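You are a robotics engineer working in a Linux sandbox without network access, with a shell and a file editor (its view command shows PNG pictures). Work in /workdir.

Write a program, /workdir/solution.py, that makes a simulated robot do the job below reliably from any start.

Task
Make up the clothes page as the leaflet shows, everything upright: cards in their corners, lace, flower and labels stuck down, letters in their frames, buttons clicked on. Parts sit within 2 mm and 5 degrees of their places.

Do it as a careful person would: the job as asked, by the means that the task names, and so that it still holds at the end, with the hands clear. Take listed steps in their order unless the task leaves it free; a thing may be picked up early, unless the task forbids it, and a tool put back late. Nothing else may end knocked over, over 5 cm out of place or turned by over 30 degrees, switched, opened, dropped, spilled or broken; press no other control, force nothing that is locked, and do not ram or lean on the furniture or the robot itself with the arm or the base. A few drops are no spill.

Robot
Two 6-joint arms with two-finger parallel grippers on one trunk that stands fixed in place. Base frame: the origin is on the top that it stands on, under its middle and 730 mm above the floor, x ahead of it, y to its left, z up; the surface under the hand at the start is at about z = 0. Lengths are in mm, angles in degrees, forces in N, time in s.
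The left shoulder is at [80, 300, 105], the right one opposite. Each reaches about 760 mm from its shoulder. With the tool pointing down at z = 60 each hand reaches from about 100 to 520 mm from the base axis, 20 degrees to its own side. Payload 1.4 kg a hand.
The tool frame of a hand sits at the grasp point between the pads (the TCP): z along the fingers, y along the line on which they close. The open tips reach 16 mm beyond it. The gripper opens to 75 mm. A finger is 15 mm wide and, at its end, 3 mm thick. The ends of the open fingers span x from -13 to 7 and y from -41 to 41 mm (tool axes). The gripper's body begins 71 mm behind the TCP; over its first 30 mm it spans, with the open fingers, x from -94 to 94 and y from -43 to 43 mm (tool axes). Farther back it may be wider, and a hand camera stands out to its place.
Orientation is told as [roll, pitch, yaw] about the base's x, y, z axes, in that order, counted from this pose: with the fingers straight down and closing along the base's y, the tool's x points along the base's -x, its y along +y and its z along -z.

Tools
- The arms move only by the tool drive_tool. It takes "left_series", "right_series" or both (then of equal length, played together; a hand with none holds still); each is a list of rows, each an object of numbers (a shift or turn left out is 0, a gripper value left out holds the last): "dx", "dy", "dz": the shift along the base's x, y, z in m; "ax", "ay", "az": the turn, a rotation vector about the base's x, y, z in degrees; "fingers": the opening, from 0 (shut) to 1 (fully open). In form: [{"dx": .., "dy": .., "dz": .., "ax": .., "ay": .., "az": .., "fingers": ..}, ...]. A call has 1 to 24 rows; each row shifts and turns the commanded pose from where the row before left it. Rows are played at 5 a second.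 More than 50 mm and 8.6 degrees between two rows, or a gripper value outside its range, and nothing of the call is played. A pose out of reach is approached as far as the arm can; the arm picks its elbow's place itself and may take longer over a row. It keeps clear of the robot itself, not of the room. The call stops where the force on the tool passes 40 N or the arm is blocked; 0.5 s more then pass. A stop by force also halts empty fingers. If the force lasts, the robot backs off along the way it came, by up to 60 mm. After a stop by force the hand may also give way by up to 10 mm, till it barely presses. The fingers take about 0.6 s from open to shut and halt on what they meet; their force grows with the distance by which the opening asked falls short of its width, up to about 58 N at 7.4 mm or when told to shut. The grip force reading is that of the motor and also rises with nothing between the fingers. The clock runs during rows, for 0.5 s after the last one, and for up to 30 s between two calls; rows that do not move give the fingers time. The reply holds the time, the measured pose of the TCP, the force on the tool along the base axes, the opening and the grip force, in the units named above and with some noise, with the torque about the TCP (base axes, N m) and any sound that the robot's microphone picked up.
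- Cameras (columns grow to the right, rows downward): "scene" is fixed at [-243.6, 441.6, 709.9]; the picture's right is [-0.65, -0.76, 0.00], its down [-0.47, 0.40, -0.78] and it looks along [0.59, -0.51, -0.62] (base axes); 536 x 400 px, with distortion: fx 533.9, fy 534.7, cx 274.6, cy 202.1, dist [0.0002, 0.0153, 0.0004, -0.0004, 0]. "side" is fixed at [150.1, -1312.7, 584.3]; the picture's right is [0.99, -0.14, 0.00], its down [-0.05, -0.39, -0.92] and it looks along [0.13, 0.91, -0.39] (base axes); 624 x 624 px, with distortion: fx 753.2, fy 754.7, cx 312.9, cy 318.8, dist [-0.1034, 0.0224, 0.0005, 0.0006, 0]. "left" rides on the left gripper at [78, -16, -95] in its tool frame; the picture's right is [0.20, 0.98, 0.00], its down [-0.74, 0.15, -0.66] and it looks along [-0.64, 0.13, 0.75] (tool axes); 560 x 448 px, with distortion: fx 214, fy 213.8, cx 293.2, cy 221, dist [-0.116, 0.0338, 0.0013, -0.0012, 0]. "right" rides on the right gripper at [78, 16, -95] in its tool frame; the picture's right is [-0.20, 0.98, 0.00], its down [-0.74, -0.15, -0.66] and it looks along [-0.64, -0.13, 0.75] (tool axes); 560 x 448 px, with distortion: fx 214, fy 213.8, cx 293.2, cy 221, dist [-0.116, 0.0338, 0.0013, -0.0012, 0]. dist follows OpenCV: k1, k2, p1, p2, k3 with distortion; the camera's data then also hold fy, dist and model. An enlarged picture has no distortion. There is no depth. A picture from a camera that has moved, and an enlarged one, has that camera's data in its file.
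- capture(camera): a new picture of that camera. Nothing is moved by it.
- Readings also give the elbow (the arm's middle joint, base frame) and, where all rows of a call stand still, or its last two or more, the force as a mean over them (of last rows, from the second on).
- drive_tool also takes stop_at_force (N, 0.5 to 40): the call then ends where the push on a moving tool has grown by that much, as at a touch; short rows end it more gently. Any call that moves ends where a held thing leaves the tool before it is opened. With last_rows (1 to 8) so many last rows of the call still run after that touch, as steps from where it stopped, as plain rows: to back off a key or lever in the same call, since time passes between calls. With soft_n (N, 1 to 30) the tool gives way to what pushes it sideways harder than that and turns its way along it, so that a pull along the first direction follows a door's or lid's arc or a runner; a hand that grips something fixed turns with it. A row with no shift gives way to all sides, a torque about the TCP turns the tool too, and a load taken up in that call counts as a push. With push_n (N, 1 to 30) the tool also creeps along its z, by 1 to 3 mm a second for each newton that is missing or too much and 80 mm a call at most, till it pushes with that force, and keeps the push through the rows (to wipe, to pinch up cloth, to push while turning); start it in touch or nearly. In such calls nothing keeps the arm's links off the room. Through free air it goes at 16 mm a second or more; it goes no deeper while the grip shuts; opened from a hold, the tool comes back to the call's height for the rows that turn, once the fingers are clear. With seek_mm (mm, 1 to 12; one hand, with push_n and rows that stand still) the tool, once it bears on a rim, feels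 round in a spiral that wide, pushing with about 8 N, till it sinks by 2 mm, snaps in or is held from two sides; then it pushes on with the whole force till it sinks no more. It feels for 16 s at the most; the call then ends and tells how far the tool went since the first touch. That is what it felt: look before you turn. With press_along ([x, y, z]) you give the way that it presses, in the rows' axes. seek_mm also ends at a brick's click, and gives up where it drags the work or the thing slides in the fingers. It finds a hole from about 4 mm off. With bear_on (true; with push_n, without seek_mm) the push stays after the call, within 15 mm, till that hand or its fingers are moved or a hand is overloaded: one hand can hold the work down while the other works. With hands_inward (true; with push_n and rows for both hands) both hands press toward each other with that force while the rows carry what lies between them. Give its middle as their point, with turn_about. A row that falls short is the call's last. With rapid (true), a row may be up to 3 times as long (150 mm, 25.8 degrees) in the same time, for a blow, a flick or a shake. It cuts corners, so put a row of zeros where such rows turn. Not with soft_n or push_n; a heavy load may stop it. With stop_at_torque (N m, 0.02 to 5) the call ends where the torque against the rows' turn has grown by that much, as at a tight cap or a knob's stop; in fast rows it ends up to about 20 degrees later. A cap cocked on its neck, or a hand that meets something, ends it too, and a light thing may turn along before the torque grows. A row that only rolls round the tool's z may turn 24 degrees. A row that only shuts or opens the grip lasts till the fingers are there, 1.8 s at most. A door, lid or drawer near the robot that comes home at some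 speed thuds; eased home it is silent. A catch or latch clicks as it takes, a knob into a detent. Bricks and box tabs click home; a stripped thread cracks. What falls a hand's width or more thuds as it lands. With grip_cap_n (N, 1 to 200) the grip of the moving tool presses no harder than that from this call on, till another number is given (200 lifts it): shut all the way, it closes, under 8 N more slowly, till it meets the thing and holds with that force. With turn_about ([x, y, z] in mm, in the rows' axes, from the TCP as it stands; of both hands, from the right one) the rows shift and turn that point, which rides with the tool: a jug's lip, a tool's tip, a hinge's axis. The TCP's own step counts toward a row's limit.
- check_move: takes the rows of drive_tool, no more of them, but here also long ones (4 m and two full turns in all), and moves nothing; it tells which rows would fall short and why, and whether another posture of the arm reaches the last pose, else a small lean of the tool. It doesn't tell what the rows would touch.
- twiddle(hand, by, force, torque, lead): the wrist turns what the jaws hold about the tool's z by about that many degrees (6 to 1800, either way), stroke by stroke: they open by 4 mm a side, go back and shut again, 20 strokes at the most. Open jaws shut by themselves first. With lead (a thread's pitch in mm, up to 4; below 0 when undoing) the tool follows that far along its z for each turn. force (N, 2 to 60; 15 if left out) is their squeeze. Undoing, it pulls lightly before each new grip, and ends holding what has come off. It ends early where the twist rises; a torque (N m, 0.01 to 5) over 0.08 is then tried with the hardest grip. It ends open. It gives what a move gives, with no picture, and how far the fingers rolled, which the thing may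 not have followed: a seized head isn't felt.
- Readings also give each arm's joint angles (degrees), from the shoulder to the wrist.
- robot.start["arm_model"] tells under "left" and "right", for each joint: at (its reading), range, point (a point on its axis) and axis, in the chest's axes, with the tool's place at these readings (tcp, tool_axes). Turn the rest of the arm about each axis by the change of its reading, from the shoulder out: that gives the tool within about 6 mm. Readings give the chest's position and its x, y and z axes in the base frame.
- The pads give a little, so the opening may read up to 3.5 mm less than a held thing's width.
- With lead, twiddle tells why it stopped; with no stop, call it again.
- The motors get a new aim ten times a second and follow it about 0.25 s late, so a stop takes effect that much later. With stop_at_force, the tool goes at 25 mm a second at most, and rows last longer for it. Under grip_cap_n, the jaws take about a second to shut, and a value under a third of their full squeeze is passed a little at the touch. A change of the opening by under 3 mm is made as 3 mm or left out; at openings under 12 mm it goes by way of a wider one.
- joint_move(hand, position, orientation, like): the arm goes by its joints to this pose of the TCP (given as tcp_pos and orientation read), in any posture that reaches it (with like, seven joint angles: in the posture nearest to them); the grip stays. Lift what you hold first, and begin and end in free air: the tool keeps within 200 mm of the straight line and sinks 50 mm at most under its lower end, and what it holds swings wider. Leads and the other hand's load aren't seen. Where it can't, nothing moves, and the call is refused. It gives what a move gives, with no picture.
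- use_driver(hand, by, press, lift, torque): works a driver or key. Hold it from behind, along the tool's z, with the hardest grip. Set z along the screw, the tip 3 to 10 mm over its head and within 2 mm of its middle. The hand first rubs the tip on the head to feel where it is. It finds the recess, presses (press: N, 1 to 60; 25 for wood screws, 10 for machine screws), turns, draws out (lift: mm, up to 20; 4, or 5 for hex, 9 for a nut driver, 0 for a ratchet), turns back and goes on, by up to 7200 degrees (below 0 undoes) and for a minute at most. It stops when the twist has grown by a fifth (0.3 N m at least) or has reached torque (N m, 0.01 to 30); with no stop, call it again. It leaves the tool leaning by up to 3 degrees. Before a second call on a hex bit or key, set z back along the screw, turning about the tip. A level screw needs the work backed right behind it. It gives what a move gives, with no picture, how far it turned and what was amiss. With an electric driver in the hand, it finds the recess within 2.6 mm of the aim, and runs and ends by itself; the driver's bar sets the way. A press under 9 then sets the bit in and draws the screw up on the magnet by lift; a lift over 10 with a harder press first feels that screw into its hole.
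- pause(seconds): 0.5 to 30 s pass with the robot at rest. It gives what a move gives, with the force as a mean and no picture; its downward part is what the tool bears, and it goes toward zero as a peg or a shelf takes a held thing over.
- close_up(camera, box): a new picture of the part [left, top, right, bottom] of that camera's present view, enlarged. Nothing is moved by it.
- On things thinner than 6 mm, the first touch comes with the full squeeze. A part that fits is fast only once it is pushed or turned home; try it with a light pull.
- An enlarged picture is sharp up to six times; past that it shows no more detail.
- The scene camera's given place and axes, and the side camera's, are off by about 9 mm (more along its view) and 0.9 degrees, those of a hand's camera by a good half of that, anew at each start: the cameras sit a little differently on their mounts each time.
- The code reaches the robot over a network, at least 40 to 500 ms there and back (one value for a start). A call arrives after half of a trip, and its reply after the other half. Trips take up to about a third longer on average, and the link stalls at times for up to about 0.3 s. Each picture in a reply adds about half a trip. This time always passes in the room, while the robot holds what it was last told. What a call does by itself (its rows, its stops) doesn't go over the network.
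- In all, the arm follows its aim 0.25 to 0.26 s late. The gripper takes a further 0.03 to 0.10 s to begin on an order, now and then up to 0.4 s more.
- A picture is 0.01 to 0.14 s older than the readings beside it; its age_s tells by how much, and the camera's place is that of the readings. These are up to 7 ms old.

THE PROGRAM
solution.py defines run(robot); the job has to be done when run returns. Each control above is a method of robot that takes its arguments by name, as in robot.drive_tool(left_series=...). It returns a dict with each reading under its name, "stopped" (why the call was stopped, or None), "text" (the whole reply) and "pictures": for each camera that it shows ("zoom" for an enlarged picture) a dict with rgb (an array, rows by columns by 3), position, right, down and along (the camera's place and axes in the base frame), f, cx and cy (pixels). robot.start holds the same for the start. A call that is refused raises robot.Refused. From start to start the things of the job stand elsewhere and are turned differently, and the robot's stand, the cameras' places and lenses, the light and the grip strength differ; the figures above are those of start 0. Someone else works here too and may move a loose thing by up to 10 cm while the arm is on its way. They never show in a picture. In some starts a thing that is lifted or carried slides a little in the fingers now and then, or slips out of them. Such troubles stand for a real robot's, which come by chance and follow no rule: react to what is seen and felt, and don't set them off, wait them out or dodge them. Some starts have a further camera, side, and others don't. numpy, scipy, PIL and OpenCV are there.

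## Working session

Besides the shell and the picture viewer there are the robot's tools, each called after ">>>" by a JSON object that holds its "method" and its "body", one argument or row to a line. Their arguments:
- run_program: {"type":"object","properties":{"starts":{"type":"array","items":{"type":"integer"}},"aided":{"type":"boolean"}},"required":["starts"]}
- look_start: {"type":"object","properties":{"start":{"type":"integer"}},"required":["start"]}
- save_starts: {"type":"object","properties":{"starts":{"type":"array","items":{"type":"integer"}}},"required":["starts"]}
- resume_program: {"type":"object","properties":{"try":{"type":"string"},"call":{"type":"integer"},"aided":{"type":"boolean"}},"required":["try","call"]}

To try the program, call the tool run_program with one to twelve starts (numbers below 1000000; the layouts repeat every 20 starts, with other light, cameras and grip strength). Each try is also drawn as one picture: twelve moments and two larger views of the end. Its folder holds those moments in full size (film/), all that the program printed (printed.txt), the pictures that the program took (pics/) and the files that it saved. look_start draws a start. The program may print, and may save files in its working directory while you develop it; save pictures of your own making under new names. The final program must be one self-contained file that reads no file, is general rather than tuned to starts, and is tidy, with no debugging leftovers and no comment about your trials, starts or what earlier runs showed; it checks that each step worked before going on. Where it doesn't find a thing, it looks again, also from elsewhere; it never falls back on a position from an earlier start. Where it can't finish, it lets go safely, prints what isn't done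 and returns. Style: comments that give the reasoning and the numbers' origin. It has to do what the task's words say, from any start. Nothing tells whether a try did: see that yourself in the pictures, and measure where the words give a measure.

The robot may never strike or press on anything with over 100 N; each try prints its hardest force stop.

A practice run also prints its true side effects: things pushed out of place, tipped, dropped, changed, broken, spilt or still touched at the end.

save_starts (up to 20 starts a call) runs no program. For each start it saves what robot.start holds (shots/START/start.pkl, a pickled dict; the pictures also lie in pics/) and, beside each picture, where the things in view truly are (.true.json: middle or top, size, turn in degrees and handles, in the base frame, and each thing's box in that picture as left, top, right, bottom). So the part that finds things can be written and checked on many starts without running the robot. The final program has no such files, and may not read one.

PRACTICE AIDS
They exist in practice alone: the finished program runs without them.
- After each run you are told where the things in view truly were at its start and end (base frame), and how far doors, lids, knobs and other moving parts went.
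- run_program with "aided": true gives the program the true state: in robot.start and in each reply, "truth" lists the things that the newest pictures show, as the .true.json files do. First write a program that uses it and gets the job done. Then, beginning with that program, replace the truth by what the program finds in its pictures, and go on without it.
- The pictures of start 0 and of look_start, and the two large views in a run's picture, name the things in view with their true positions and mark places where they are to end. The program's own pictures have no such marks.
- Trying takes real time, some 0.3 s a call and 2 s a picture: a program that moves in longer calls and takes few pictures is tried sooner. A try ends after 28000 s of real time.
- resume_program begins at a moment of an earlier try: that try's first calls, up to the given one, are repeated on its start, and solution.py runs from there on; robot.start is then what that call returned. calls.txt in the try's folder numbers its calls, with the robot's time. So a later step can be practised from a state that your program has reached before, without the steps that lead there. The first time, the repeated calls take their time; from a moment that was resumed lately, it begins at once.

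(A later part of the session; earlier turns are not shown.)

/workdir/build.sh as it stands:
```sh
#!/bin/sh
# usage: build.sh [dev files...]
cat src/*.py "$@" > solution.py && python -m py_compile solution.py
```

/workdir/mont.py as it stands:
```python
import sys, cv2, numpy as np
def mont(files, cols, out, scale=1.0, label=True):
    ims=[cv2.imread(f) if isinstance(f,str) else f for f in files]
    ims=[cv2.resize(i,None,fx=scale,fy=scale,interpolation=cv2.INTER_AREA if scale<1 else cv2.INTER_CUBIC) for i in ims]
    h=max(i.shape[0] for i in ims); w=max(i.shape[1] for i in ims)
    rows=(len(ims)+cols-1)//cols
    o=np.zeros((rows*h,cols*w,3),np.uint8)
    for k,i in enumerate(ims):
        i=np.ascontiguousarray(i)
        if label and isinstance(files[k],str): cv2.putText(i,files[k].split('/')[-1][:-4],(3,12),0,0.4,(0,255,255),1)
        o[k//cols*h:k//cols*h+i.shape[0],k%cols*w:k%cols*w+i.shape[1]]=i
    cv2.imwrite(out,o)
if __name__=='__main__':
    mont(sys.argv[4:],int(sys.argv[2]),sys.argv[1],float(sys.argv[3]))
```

>>> {"method": "run_program", "body": {
  "starts": [138,139,140,141,142,143,144,146],
  "aided": true
}}

```text
start 138: the program ran to its end; ended at 1521 s after 821 calls; force stops 0; side effects: none; picture: runs/032_start138/film.png
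truly, at the start (base frame, mm): outfit card middle [453.0, 135.0, 28.0], turned -90.0 degrees; floral card middle [353.0, 260.0, 28.0], turned -90.0 degrees; style card middle [353.0, 135.0, 28.0], turned -90.0 degrees; brands card middle [453.0, 260.0, 28.0], turned -90.0 degrees; lace trim middle [258.0, 240.0, 27.0], turned -90.0 degrees; peach flower middle [258.0, 125.0, 33.0], turned -90.0 degrees; clothing label middle [338.0, -330.0, 28.0], turned -90.0 degrees; clothing label middle [338.0, -415.0, 28.0], turned -90.0 degrees; clothing label middle [338.0, -245.0, 28.0], turned -90.0 degrees; letter tile middle [334.0, -497.0, 6.0], turned 144.0 degrees; letter tile middle [394.0, -406.0, 24.0], turned -78.0 degrees; letter tile middle [440.0, -456.0, 24.0], turned 159.0 degrees; letter tile middle [497.0, -100.0, 24.0], turned -137.0 degrees; letter tile middle [442.0, -395.0, 24.0], turned 40.0 degrees; letter tile middle [470.0, -46.0, 24.0], turned -113.0 degrees; letter tile middle [525.0, -347.0, 9.0], turned 40.0 degrees
truly, at the end (base frame, mm): outfit card middle [364.0, -12.0, 25.0], turned -90.0 degrees; floral card middle [363.0, -99.0, 25.0], turned -90.0 degrees; style card middle [283.0, -13.0, 25.0], turned -90.0 degrees; brands card middle [283.0, -100.0, 25.0], turned -90.0 degrees; lace trim middle [363.0, -99.0, 29.0], turned -90.0 degrees; peach flower middle [364.0, -81.0, 39.0], turned -90.0 degrees; clothing label middle [300.0, -92.0, 30.0], turned -90.0 degrees; clothing label middle [283.0, -91.0, 30.0], turned -90.0 degrees; clothing label middle [266.0, -91.0, 30.0], turned -90.0 degrees; letter tile middle [417.0, 5.0, 28.0], turned -90.0 degrees; letter tile middle [417.0, -20.0, 28.0], turned -90.0 degrees; letter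 tile middle [417.0, -45.0, 28.0], turned -90.0 degrees; letter tile middle [418.0, -70.0, 28.0], turned -90.0 degrees; letter tile middle [418.0, -95.0, 28.0], turned -90.0 degrees; letter tile middle [418.0, -120.0, 28.0], turned -90.0 degrees; letter tile middle [417.0, -145.0, 28.0], turned -90.0 degrees
The page is made up.
calls 821 cpu 81 wall 1340 MB 297

start 139: the program ran to its end; ended at 1506 s after 827 calls; force stops 0; side effects: none; picture: runs/032_start139/film.png
truly, at the start (base frame, mm): outfit card middle [453.0, 135.0, 28.0], turned -90.0 degrees; floral card middle [353.0, 260.0, 28.0], turned -90.0 degrees; style card middle [353.0, 135.0, 28.0], turned -90.0 degrees; brands card middle [453.0, 260.0, 28.0], turned -90.0 degrees; lace trim middle [258.0, 240.0, 27.0], turned -90.0 degrees; peach flower middle [258.0, 125.0, 33.0], turned -90.0 degrees; clothing label middle [338.0, -330.0, 28.0], turned -90.0 degrees; clothing label middle [338.0, -415.0, 28.0], turned -90.0 degrees; clothing label middle [338.0, -245.0, 28.0], turned -90.0 degrees; letter tile middle [383.0, -364.0, 24.0], turned -157.0 degrees; letter tile middle [528.0, -387.0, 9.0], turned 141.0 degrees; letter tile middle [503.0, -347.0, 24.0], turned 8.0 degrees; letter tile middle [475.0, -129.0, 24.0], turned -52.0 degrees; letter tile middle [401.0, -457.0, 24.0], turned 38.0 degrees; letter tile middle [488.0, -210.0, 24.0], turned -149.0 degrees; letter tile middle [526.0, -441.0, 6.0], turned -171.0 degrees
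truly, at the end (base frame, mm): outfit card middle [364.0, -13.0, 25.0], turned -90.0 degrees; floral card middle [363.0, -100.0, 25.0], turned -90.0 degrees; style card middle [283.0, -13.0, 25.0], turned -90.0 degrees; brands card middle [283.0, -99.0, 25.0], turned -90.0 degrees; lace trim middle [363.0, -99.0, 29.0], turned -90.0 degrees; peach flower middle [364.0, -80.0, 39.0], turned -90.0 degrees; clothing label middle [299.0, -91.0, 30.0], turned -90.0 degrees; clothing label middle [283.0, -91.0, 30.0], turned -90.0 degrees; clothing label middle [266.0, -91.0, 30.0], turned -90.0 degrees; letter tile middle [417.0, 4.0, 28.0], turned -90.0 degrees; letter tile middle [418.0, -20.0, 28.0], turned -90.0 degrees; letter tile middle [417.0, -46.0, 28.0], turned -90.0 degrees; letter tile middle [418.0, -71.0, 28.0], turned -90.0 degrees; letter tile middle [418.0, -95.0, 28.0], turned -90.0 degrees; letter tile middle [417.0, -121.0, 28.0], turned -90.0 degrees; letter tile middle [417.0, -146.0, 28.0], turned -90.0 degrees
The page is made up.
calls 827 cpu 65 wall 1328 MB 301

start 140: the program ran to its end; ended at 1596 s after 854 calls; force stops 0; side effects: none; picture: runs/032_start140/film.png
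truly, at the start (base frame, mm): outfit card middle [453.0, 135.0, 28.0], turned -90.0 degrees; floral card middle [353.0, 260.0, 28.0], turned -90.0 degrees; style card middle [353.0, 135.0, 28.0], turned -90.0 degrees; brands card middle [453.0, 260.0, 28.0], turned -90.0 degrees; lace trim middle [258.0, 240.0, 27.0], turned -90.0 degrees; peach flower middle [258.0, 125.0, 33.0], turned -90.0 degrees; clothing label middle [338.0, -330.0, 28.0], turned -90.0 degrees; clothing label middle [338.0, -415.0, 28.0], turned -90.0 degrees; clothing label middle [338.0, -245.0, 28.0], turned -90.0 degrees; letter tile middle [461.0, -291.0, 24.0], turned 74.0 degrees; letter tile middle [425.0, -382.0, 24.0], turned -59.0 degrees; letter tile middle [327.0, -458.0, 24.0], turned 11.0 degrees; letter tile middle [490.0, -32.0, 24.0], turned -87.0 degrees; letter tile middle [482.0, -505.0, 6.0], turned -175.0 degrees; letter tile middle [466.0, -212.0, 24.0], turned -100.0 degrees; letter tile middle [557.0, -300.0, 9.0], turned 71.0 degrees
truly, at the end (base frame, mm): outfit card middle [363.0, -12.0, 25.0], turned -90.0 degrees; floral card middle [363.0, -99.0, 25.0], turned -90.0 degrees; style card middle [283.0, -12.0, 25.0], turned -90.0 degrees; brands card middle [283.0, -99.0, 25.0], turned -90.0 degrees; lace trim middle [363.0, -100.0, 29.0], turned -90.0 degrees; peach flower middle [364.0, -81.0, 39.0], turned -90.0 degrees; clothing label middle [300.0, -91.0, 30.0], turned -90.0 degrees; clothing label middle [283.0, -91.0, 30.0], turned -90.0 degrees; clothing label middle [266.0, -90.0, 30.0], turned -90.0 degrees; letter tile middle [418.0, 5.0, 28.0], turned -90.0 degrees; letter tile middle [417.0, -20.0, 28.0], turned -90.0 degrees; letter tile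 middle [418.0, -44.0, 28.0], turned -90.0 degrees; letter tile middle [417.0, -70.0, 28.0], turned -90.0 degrees; letter tile middle [417.0, -95.0, 28.0], turned -90.0 degrees; letter tile middle [417.0, -120.0, 28.0], turned -90.0 degrees; letter tile middle [418.0, -144.0, 28.0], turned -90.0 degrees
The page is made up.
calls 854 cpu 71 wall 1414 MB 298

start 141: the program ran to its end; ended at 1827 s after 909 calls; force stops 0; side effects: none; picture: runs/032_start141/film.png
truly, at the start (base frame, mm): outfit card middle [453.0, 135.0, 28.0], turned -90.0 degrees; floral card middle [353.0, 260.0, 28.0], turned -90.0 degrees; style card middle [353.0, 135.0, 28.0], turned -90.0 degrees; brands card middle [453.0, 260.0, 28.0], turned -90.0 degrees; lace trim middle [258.0, 240.0, 27.0], turned -90.0 degrees; peach flower middle [258.0, 125.0, 33.0], turned -90.0 degrees; clothing label middle [338.0, -330.0, 28.0], turned -90.0 degrees; clothing label middle [338.0, -415.0, 28.0], turned -90.0 degrees; clothing label middle [338.0, -245.0, 28.0], turned -90.0 degrees; letter tile middle [388.0, -490.0, 6.0], turned -57.0 degrees; letter tile middle [509.0, -431.0, 24.0], turned 76.0 degrees; letter tile middle [480.0, -368.0, 24.0], turned 6.0 degrees; letter tile middle [379.0, -200.0, 24.0], turned -77.0 degrees; letter tile middle [429.0, -423.0, 24.0], turned 19.0 degrees; letter tile middle [484.0, -258.0, 24.0], turned 179.0 degrees; letter tile middle [466.0, -331.0, 24.0], turned 87.0 degrees
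truly, at the end (base frame, mm): outfit card middle [363.0, -13.0, 25.0], turned -90.0 degrees; floral card middle [363.0, -99.0, 25.0], turned -90.0 degrees; style card middle [283.0, -13.0, 25.0], turned -90.0 degrees; brands card middle [283.0, -99.0, 25.0], turned -90.0 degrees; lace trim middle [363.0, -99.0, 29.0], turned -90.0 degrees; peach flower middle [364.0, -80.0, 39.0], turned -90.0 degrees; clothing label middle [300.0, -91.0, 30.0], turned -90.0 degrees; clothing label middle [283.0, -90.0, 30.0], turned -90.0 degrees; clothing label middle [266.0, -91.0, 30.0], turned -90.0 degrees; letter tile middle [418.0, 5.0, 28.0], turned -90.0 degrees; letter tile middle [418.0, -20.0, 28.0], turned -90.0 degrees; letter tile middle [417.0, -46.0, 28.0], turned -90.0 degrees; letter tile middle [418.0, -70.0, 28.0], turned -90.0 degrees; letter tile middle [418.0, -95.0, 28.0], turned -90.0 degrees; letter tile middle [417.0, -120.0, 28.0], turned -90.0 degrees; letter tile middle [417.0, -145.0, 28.0], turned -90.0 degrees
The page is made up.
calls 909 cpu 84 wall 1529 MB 301

start 142: the program ran to its end; ended at 1541 s after 884 calls; force stops 0; side effects: none; picture: runs/032_start142/film.png
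truly, at the start (base frame, mm): outfit card middle [453.0, 185.0, 28.0], turned -90.0 degrees; floral card middle [353.0, 310.0, 28.0], turned -90.0 degrees; style card middle [353.0, 185.0, 28.0], turned -90.0 degrees; brands card middle [453.0, 310.0, 28.0], turned -90.0 degrees; lace trim middle [258.0, 290.0, 27.0], turned -90.0 degrees; peach flower middle [258.0, 175.0, 33.0], turned -90.0 degrees; clothing label middle [338.0, -280.0, 28.0], turned -90.0 degrees; clothing label middle [338.0, -365.0, 28.0], turned -90.0 degrees; clothing label middle [338.0, -195.0, 28.0], turned -90.0 degrees; letter tile middle [525.0, -270.0, 9.0], turned -121.0 degrees; letter tile middle [297.0, -425.0, 9.0], turned -102.0 degrees; letter tile middle [480.0, -359.0, 24.0], turned -42.0 degrees; letter tile middle [377.0, -199.0, 24.0], turned -113.0 degrees; letter tile middle [499.0, -398.0, 24.0], turned 13.0 degrees; letter tile middle [494.0, -148.0, 24.0], turned -104.0 degrees; letter tile middle [460.0, -268.0, 24.0], turned 86.0 degrees
truly, at the end (base frame, mm): outfit card middle [363.0, 37.0, 25.0], turned -90.0 degrees; floral card middle [363.0, -50.0, 25.0], turned -90.0 degrees; style card middle [283.0, 37.0, 25.0], turned -90.0 degrees; brands card middle [283.0, -50.0, 25.0], turned -90.0 degrees; lace trim middle [364.0, -50.0, 29.0], turned -90.0 degrees; peach flower middle [364.0, -32.0, 39.0], turned -90.0 degrees; clothing label middle [300.0, -42.0, 30.0], turned -90.0 degrees; clothing label middle [284.0, -41.0, 30.0], turned -90.0 degrees; clothing label middle [266.0, -41.0, 30.0], turned -89.0 degrees; letter tile middle [418.0, 55.0, 28.0], turned -90.0 degrees; letter tile middle [418.0, 30.0, 28.0], turned -90.0 degrees; letter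 tile middle [417.0, 4.0, 28.0], turned -90.0 degrees; letter tile middle [418.0, -21.0, 28.0], turned -90.0 degrees; letter tile middle [417.0, -45.0, 28.0], turned -90.0 degrees; letter tile middle [417.0, -71.0, 28.0], turned -90.0 degrees; letter tile middle [417.0, -96.0, 28.0], turned -90.0 degrees
The page is made up.
calls 884 cpu 77 wall 1338 MB 310

start 143: the program ran to its end; ended at 1679 s after 896 calls; force stops 0; side effects: none; picture: runs/032_start143/film.png
truly, at the start (base frame, mm): outfit card middle [453.0, 235.0, 28.0], turned -90.0 degrees; floral card middle [353.0, 360.0, 28.0], turned -90.0 degrees; style card middle [353.0, 235.0, 28.0], turned -90.0 degrees; brands card middle [453.0, 360.0, 28.0], turned -90.0 degrees; lace trim middle [258.0, 340.0, 27.0], turned -90.0 degrees; peach flower middle [258.0, 225.0, 33.0], turned -90.0 degrees; clothing label middle [338.0, -230.0, 28.0], turned -90.0 degrees; clothing label middle [338.0, -315.0, 28.0], turned -90.0 degrees; clothing label middle [338.0, -145.0, 28.0], turned -90.0 degrees; letter tile middle [522.0, -332.0, 9.0], turned -88.0 degrees; letter tile middle [506.0, -261.0, 24.0], turned 63.0 degrees; letter tile middle [328.0, -374.0, 9.0], turned -5.0 degrees; letter tile middle [392.0, -108.0, 24.0], turned -145.0 degrees; letter tile middle [396.0, -225.0, 24.0], turned -41.0 degrees; letter tile middle [465.0, -37.0, 24.0], turned 92.0 degrees; letter tile middle [436.0, -357.0, 24.0], turned 106.0 degrees
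truly, at the end (base frame, mm): outfit card middle [363.0, 87.0, 25.0], turned -90.0 degrees; floral card middle [363.0, 1.0, 25.0], turned -90.0 degrees; style card middle [283.0, 87.0, 25.0], turned -90.0 degrees; brands card middle [283.0, 1.0, 25.0], turned -90.0 degrees; lace trim middle [363.0, 1.0, 29.0], turned -90.0 degrees; peach flower middle [363.0, 19.0, 39.0], turned -90.0 degrees; clothing label middle [300.0, 9.0, 30.0], turned -90.0 degrees; clothing label middle [283.0, 9.0, 30.0], turned -90.0 degrees; clothing label middle [265.0, 9.0, 30.0], turned -90.0 degrees; letter tile middle [417.0, 105.0, 28.0], turned -90.0 degrees; letter tile middle [418.0, 80.0, 28.0], turned -90.0 degrees; letter tile middle [418.0, 55.0, 28.0], turned -90.0 degrees; letter tile middle [418.0, 30.0, 28.0], turned -90.0 degrees; letter tile middle [418.0, 5.0, 28.0], turned -90.0 degrees; letter tile middle [417.0, -20.0, 28.0], turned -90.0 degrees; letter tile middle [417.0, -45.0, 28.0], turned -90.0 degrees
The page is made up.
calls 896 cpu 87 wall 1456 MB 296

start 144: the program ran to its end; ended at 1639 s after 833 calls; force stops 0; side effects: none; picture: runs/032_start144/film.png
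truly, at the start (base frame, mm): outfit card middle [453.0, 135.0, 28.0], turned -90.0 degrees; floral card middle [353.0, 260.0, 28.0], turned -90.0 degrees; style card middle [353.0, 135.0, 28.0], turned -90.0 degrees; brands card middle [453.0, 260.0, 28.0], turned -90.0 degrees; lace trim middle [258.0, 240.0, 27.0], turned -90.0 degrees; peach flower middle [258.0, 125.0, 33.0], turned -90.0 degrees; clothing label middle [338.0, -330.0, 28.0], turned -90.0 degrees; clothing label middle [338.0, -415.0, 28.0], turned -90.0 degrees; clothing label middle [338.0, -245.0, 28.0], turned -90.0 degrees; letter tile middle [390.0, -440.0, 24.0], turned -88.0 degrees; letter tile middle [493.0, -295.0, 24.0], turned 120.0 degrees; letter tile middle [468.0, -446.0, 24.0], turned 12.0 degrees; letter tile middle [496.0, 25.0, 24.0], turned 121.0 degrees; letter tile middle [442.0, -412.0, 24.0], turned 74.0 degrees; letter tile middle [478.0, -191.0, 24.0], turned -75.0 degrees; letter tile middle [524.0, -368.0, 6.0], turned -90.0 degrees
truly, at the end (base frame, mm): outfit card middle [363.0, -13.0, 25.0], turned -90.0 degrees; floral card middle [364.0, -100.0, 25.0], turned -90.0 degrees; style card middle [283.0, -13.0, 25.0], turned -90.0 degrees; brands card middle [283.0, -99.0, 25.0], turned -90.0 degrees; lace trim middle [364.0, -100.0, 29.0], turned -90.0 degrees; peach flower middle [364.0, -81.0, 39.0], turned -90.0 degrees; clothing label middle [300.0, -91.0, 30.0], turned -90.0 degrees; clothing label middle [283.0, -91.0, 30.0], turned -90.0 degrees; clothing label middle [266.0, -91.0, 30.0], turned -90.0 degrees; letter tile middle [417.0, 5.0, 28.0], turned -90.0 degrees; letter tile middle [418.0, -20.0, 28.0], turned -89.0 degrees; letter tile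 middle [418.0, -45.0, 28.0], turned -90.0 degrees; letter tile middle [417.0, -71.0, 28.0], turned -90.0 degrees; letter tile middle [417.0, -96.0, 28.0], turned -90.0 degrees; letter tile middle [417.0, -121.0, 28.0], turned -90.0 degrees; letter tile middle [417.0, -146.0, 28.0], turned -90.0 degrees
The page is made up.
calls 833 cpu 78 wall 1379 MB 300

start 146: the program ran to its end; ended at 1683 s after 845 calls; force stops 0; side effects: none; picture: runs/032_start146/film.png
truly, at the start (base frame, mm): outfit card middle [453.0, 135.0, 28.0], turned -90.0 degrees; floral card middle [353.0, 260.0, 28.0], turned -90.0 degrees; style card middle [353.0, 135.0, 28.0], turned -90.0 degrees; brands card middle [453.0, 260.0, 28.0], turned -90.0 degrees; lace trim middle [258.0, 240.0, 27.0], turned -90.0 degrees; peach flower middle [258.0, 125.0, 33.0], turned -90.0 degrees; clothing label middle [338.0, -330.0, 28.0], turned -90.0 degrees; clothing label middle [338.0, -415.0, 28.0], turned -90.0 degrees; clothing label middle [338.0, -245.0, 28.0], turned -90.0 degrees; letter tile middle [451.0, -526.0, 6.0], turned -159.0 degrees; letter tile middle [429.0, -396.0, 24.0], turned 146.0 degrees; letter tile middle [484.0, -473.0, 10.0], turned 119.0 degrees; letter tile middle [484.0, 48.0, 24.0], turned -136.0 degrees; letter tile middle [478.0, -381.0, 24.0], turned 32.0 degrees; letter tile middle [494.0, -189.0, 24.0], turned 109.0 degrees; letter tile middle [402.0, -350.0, 24.0], turned -18.0 degrees
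truly, at the end (base frame, mm): outfit card middle [364.0, -12.0, 25.0], turned -90.0 degrees; floral card middle [364.0, -99.0, 25.0], turned -90.0 degrees; style card middle [283.0, -12.0, 25.0], turned -90.0 degrees; brands card middle [283.0, -99.0, 25.0], turned -90.0 degrees; lace trim middle [363.0, -100.0, 29.0], turned -90.0 degrees; peach flower middle [364.0, -82.0, 39.0], turned -90.0 degrees; clothing label middle [299.0, -91.0, 30.0], turned -90.0 degrees; clothing label middle [283.0, -91.0, 30.0], turned -90.0 degrees; clothing label middle [266.0, -91.0, 30.0], turned -90.0 degrees; letter tile middle [418.0, 5.0, 28.0], turned -90.0 degrees; letter tile middle [418.0, -20.0, 28.0], turned -90.0 degrees; letter tile middle [417.0, -45.0, 28.0], turned -90.0 degrees; letter tile middle [417.0, -70.0, 28.0], turned -90.0 degrees; letter tile middle [418.0, -94.0, 28.0], turned -90.0 degrees; letter tile middle [417.0, -119.0, 28.0], turned -90.0 degrees; letter tile middle [418.0, -145.0, 28.0], turned -90.0 degrees
The page is made up.
calls 845 cpu 67 wall 1471 MB 299
```

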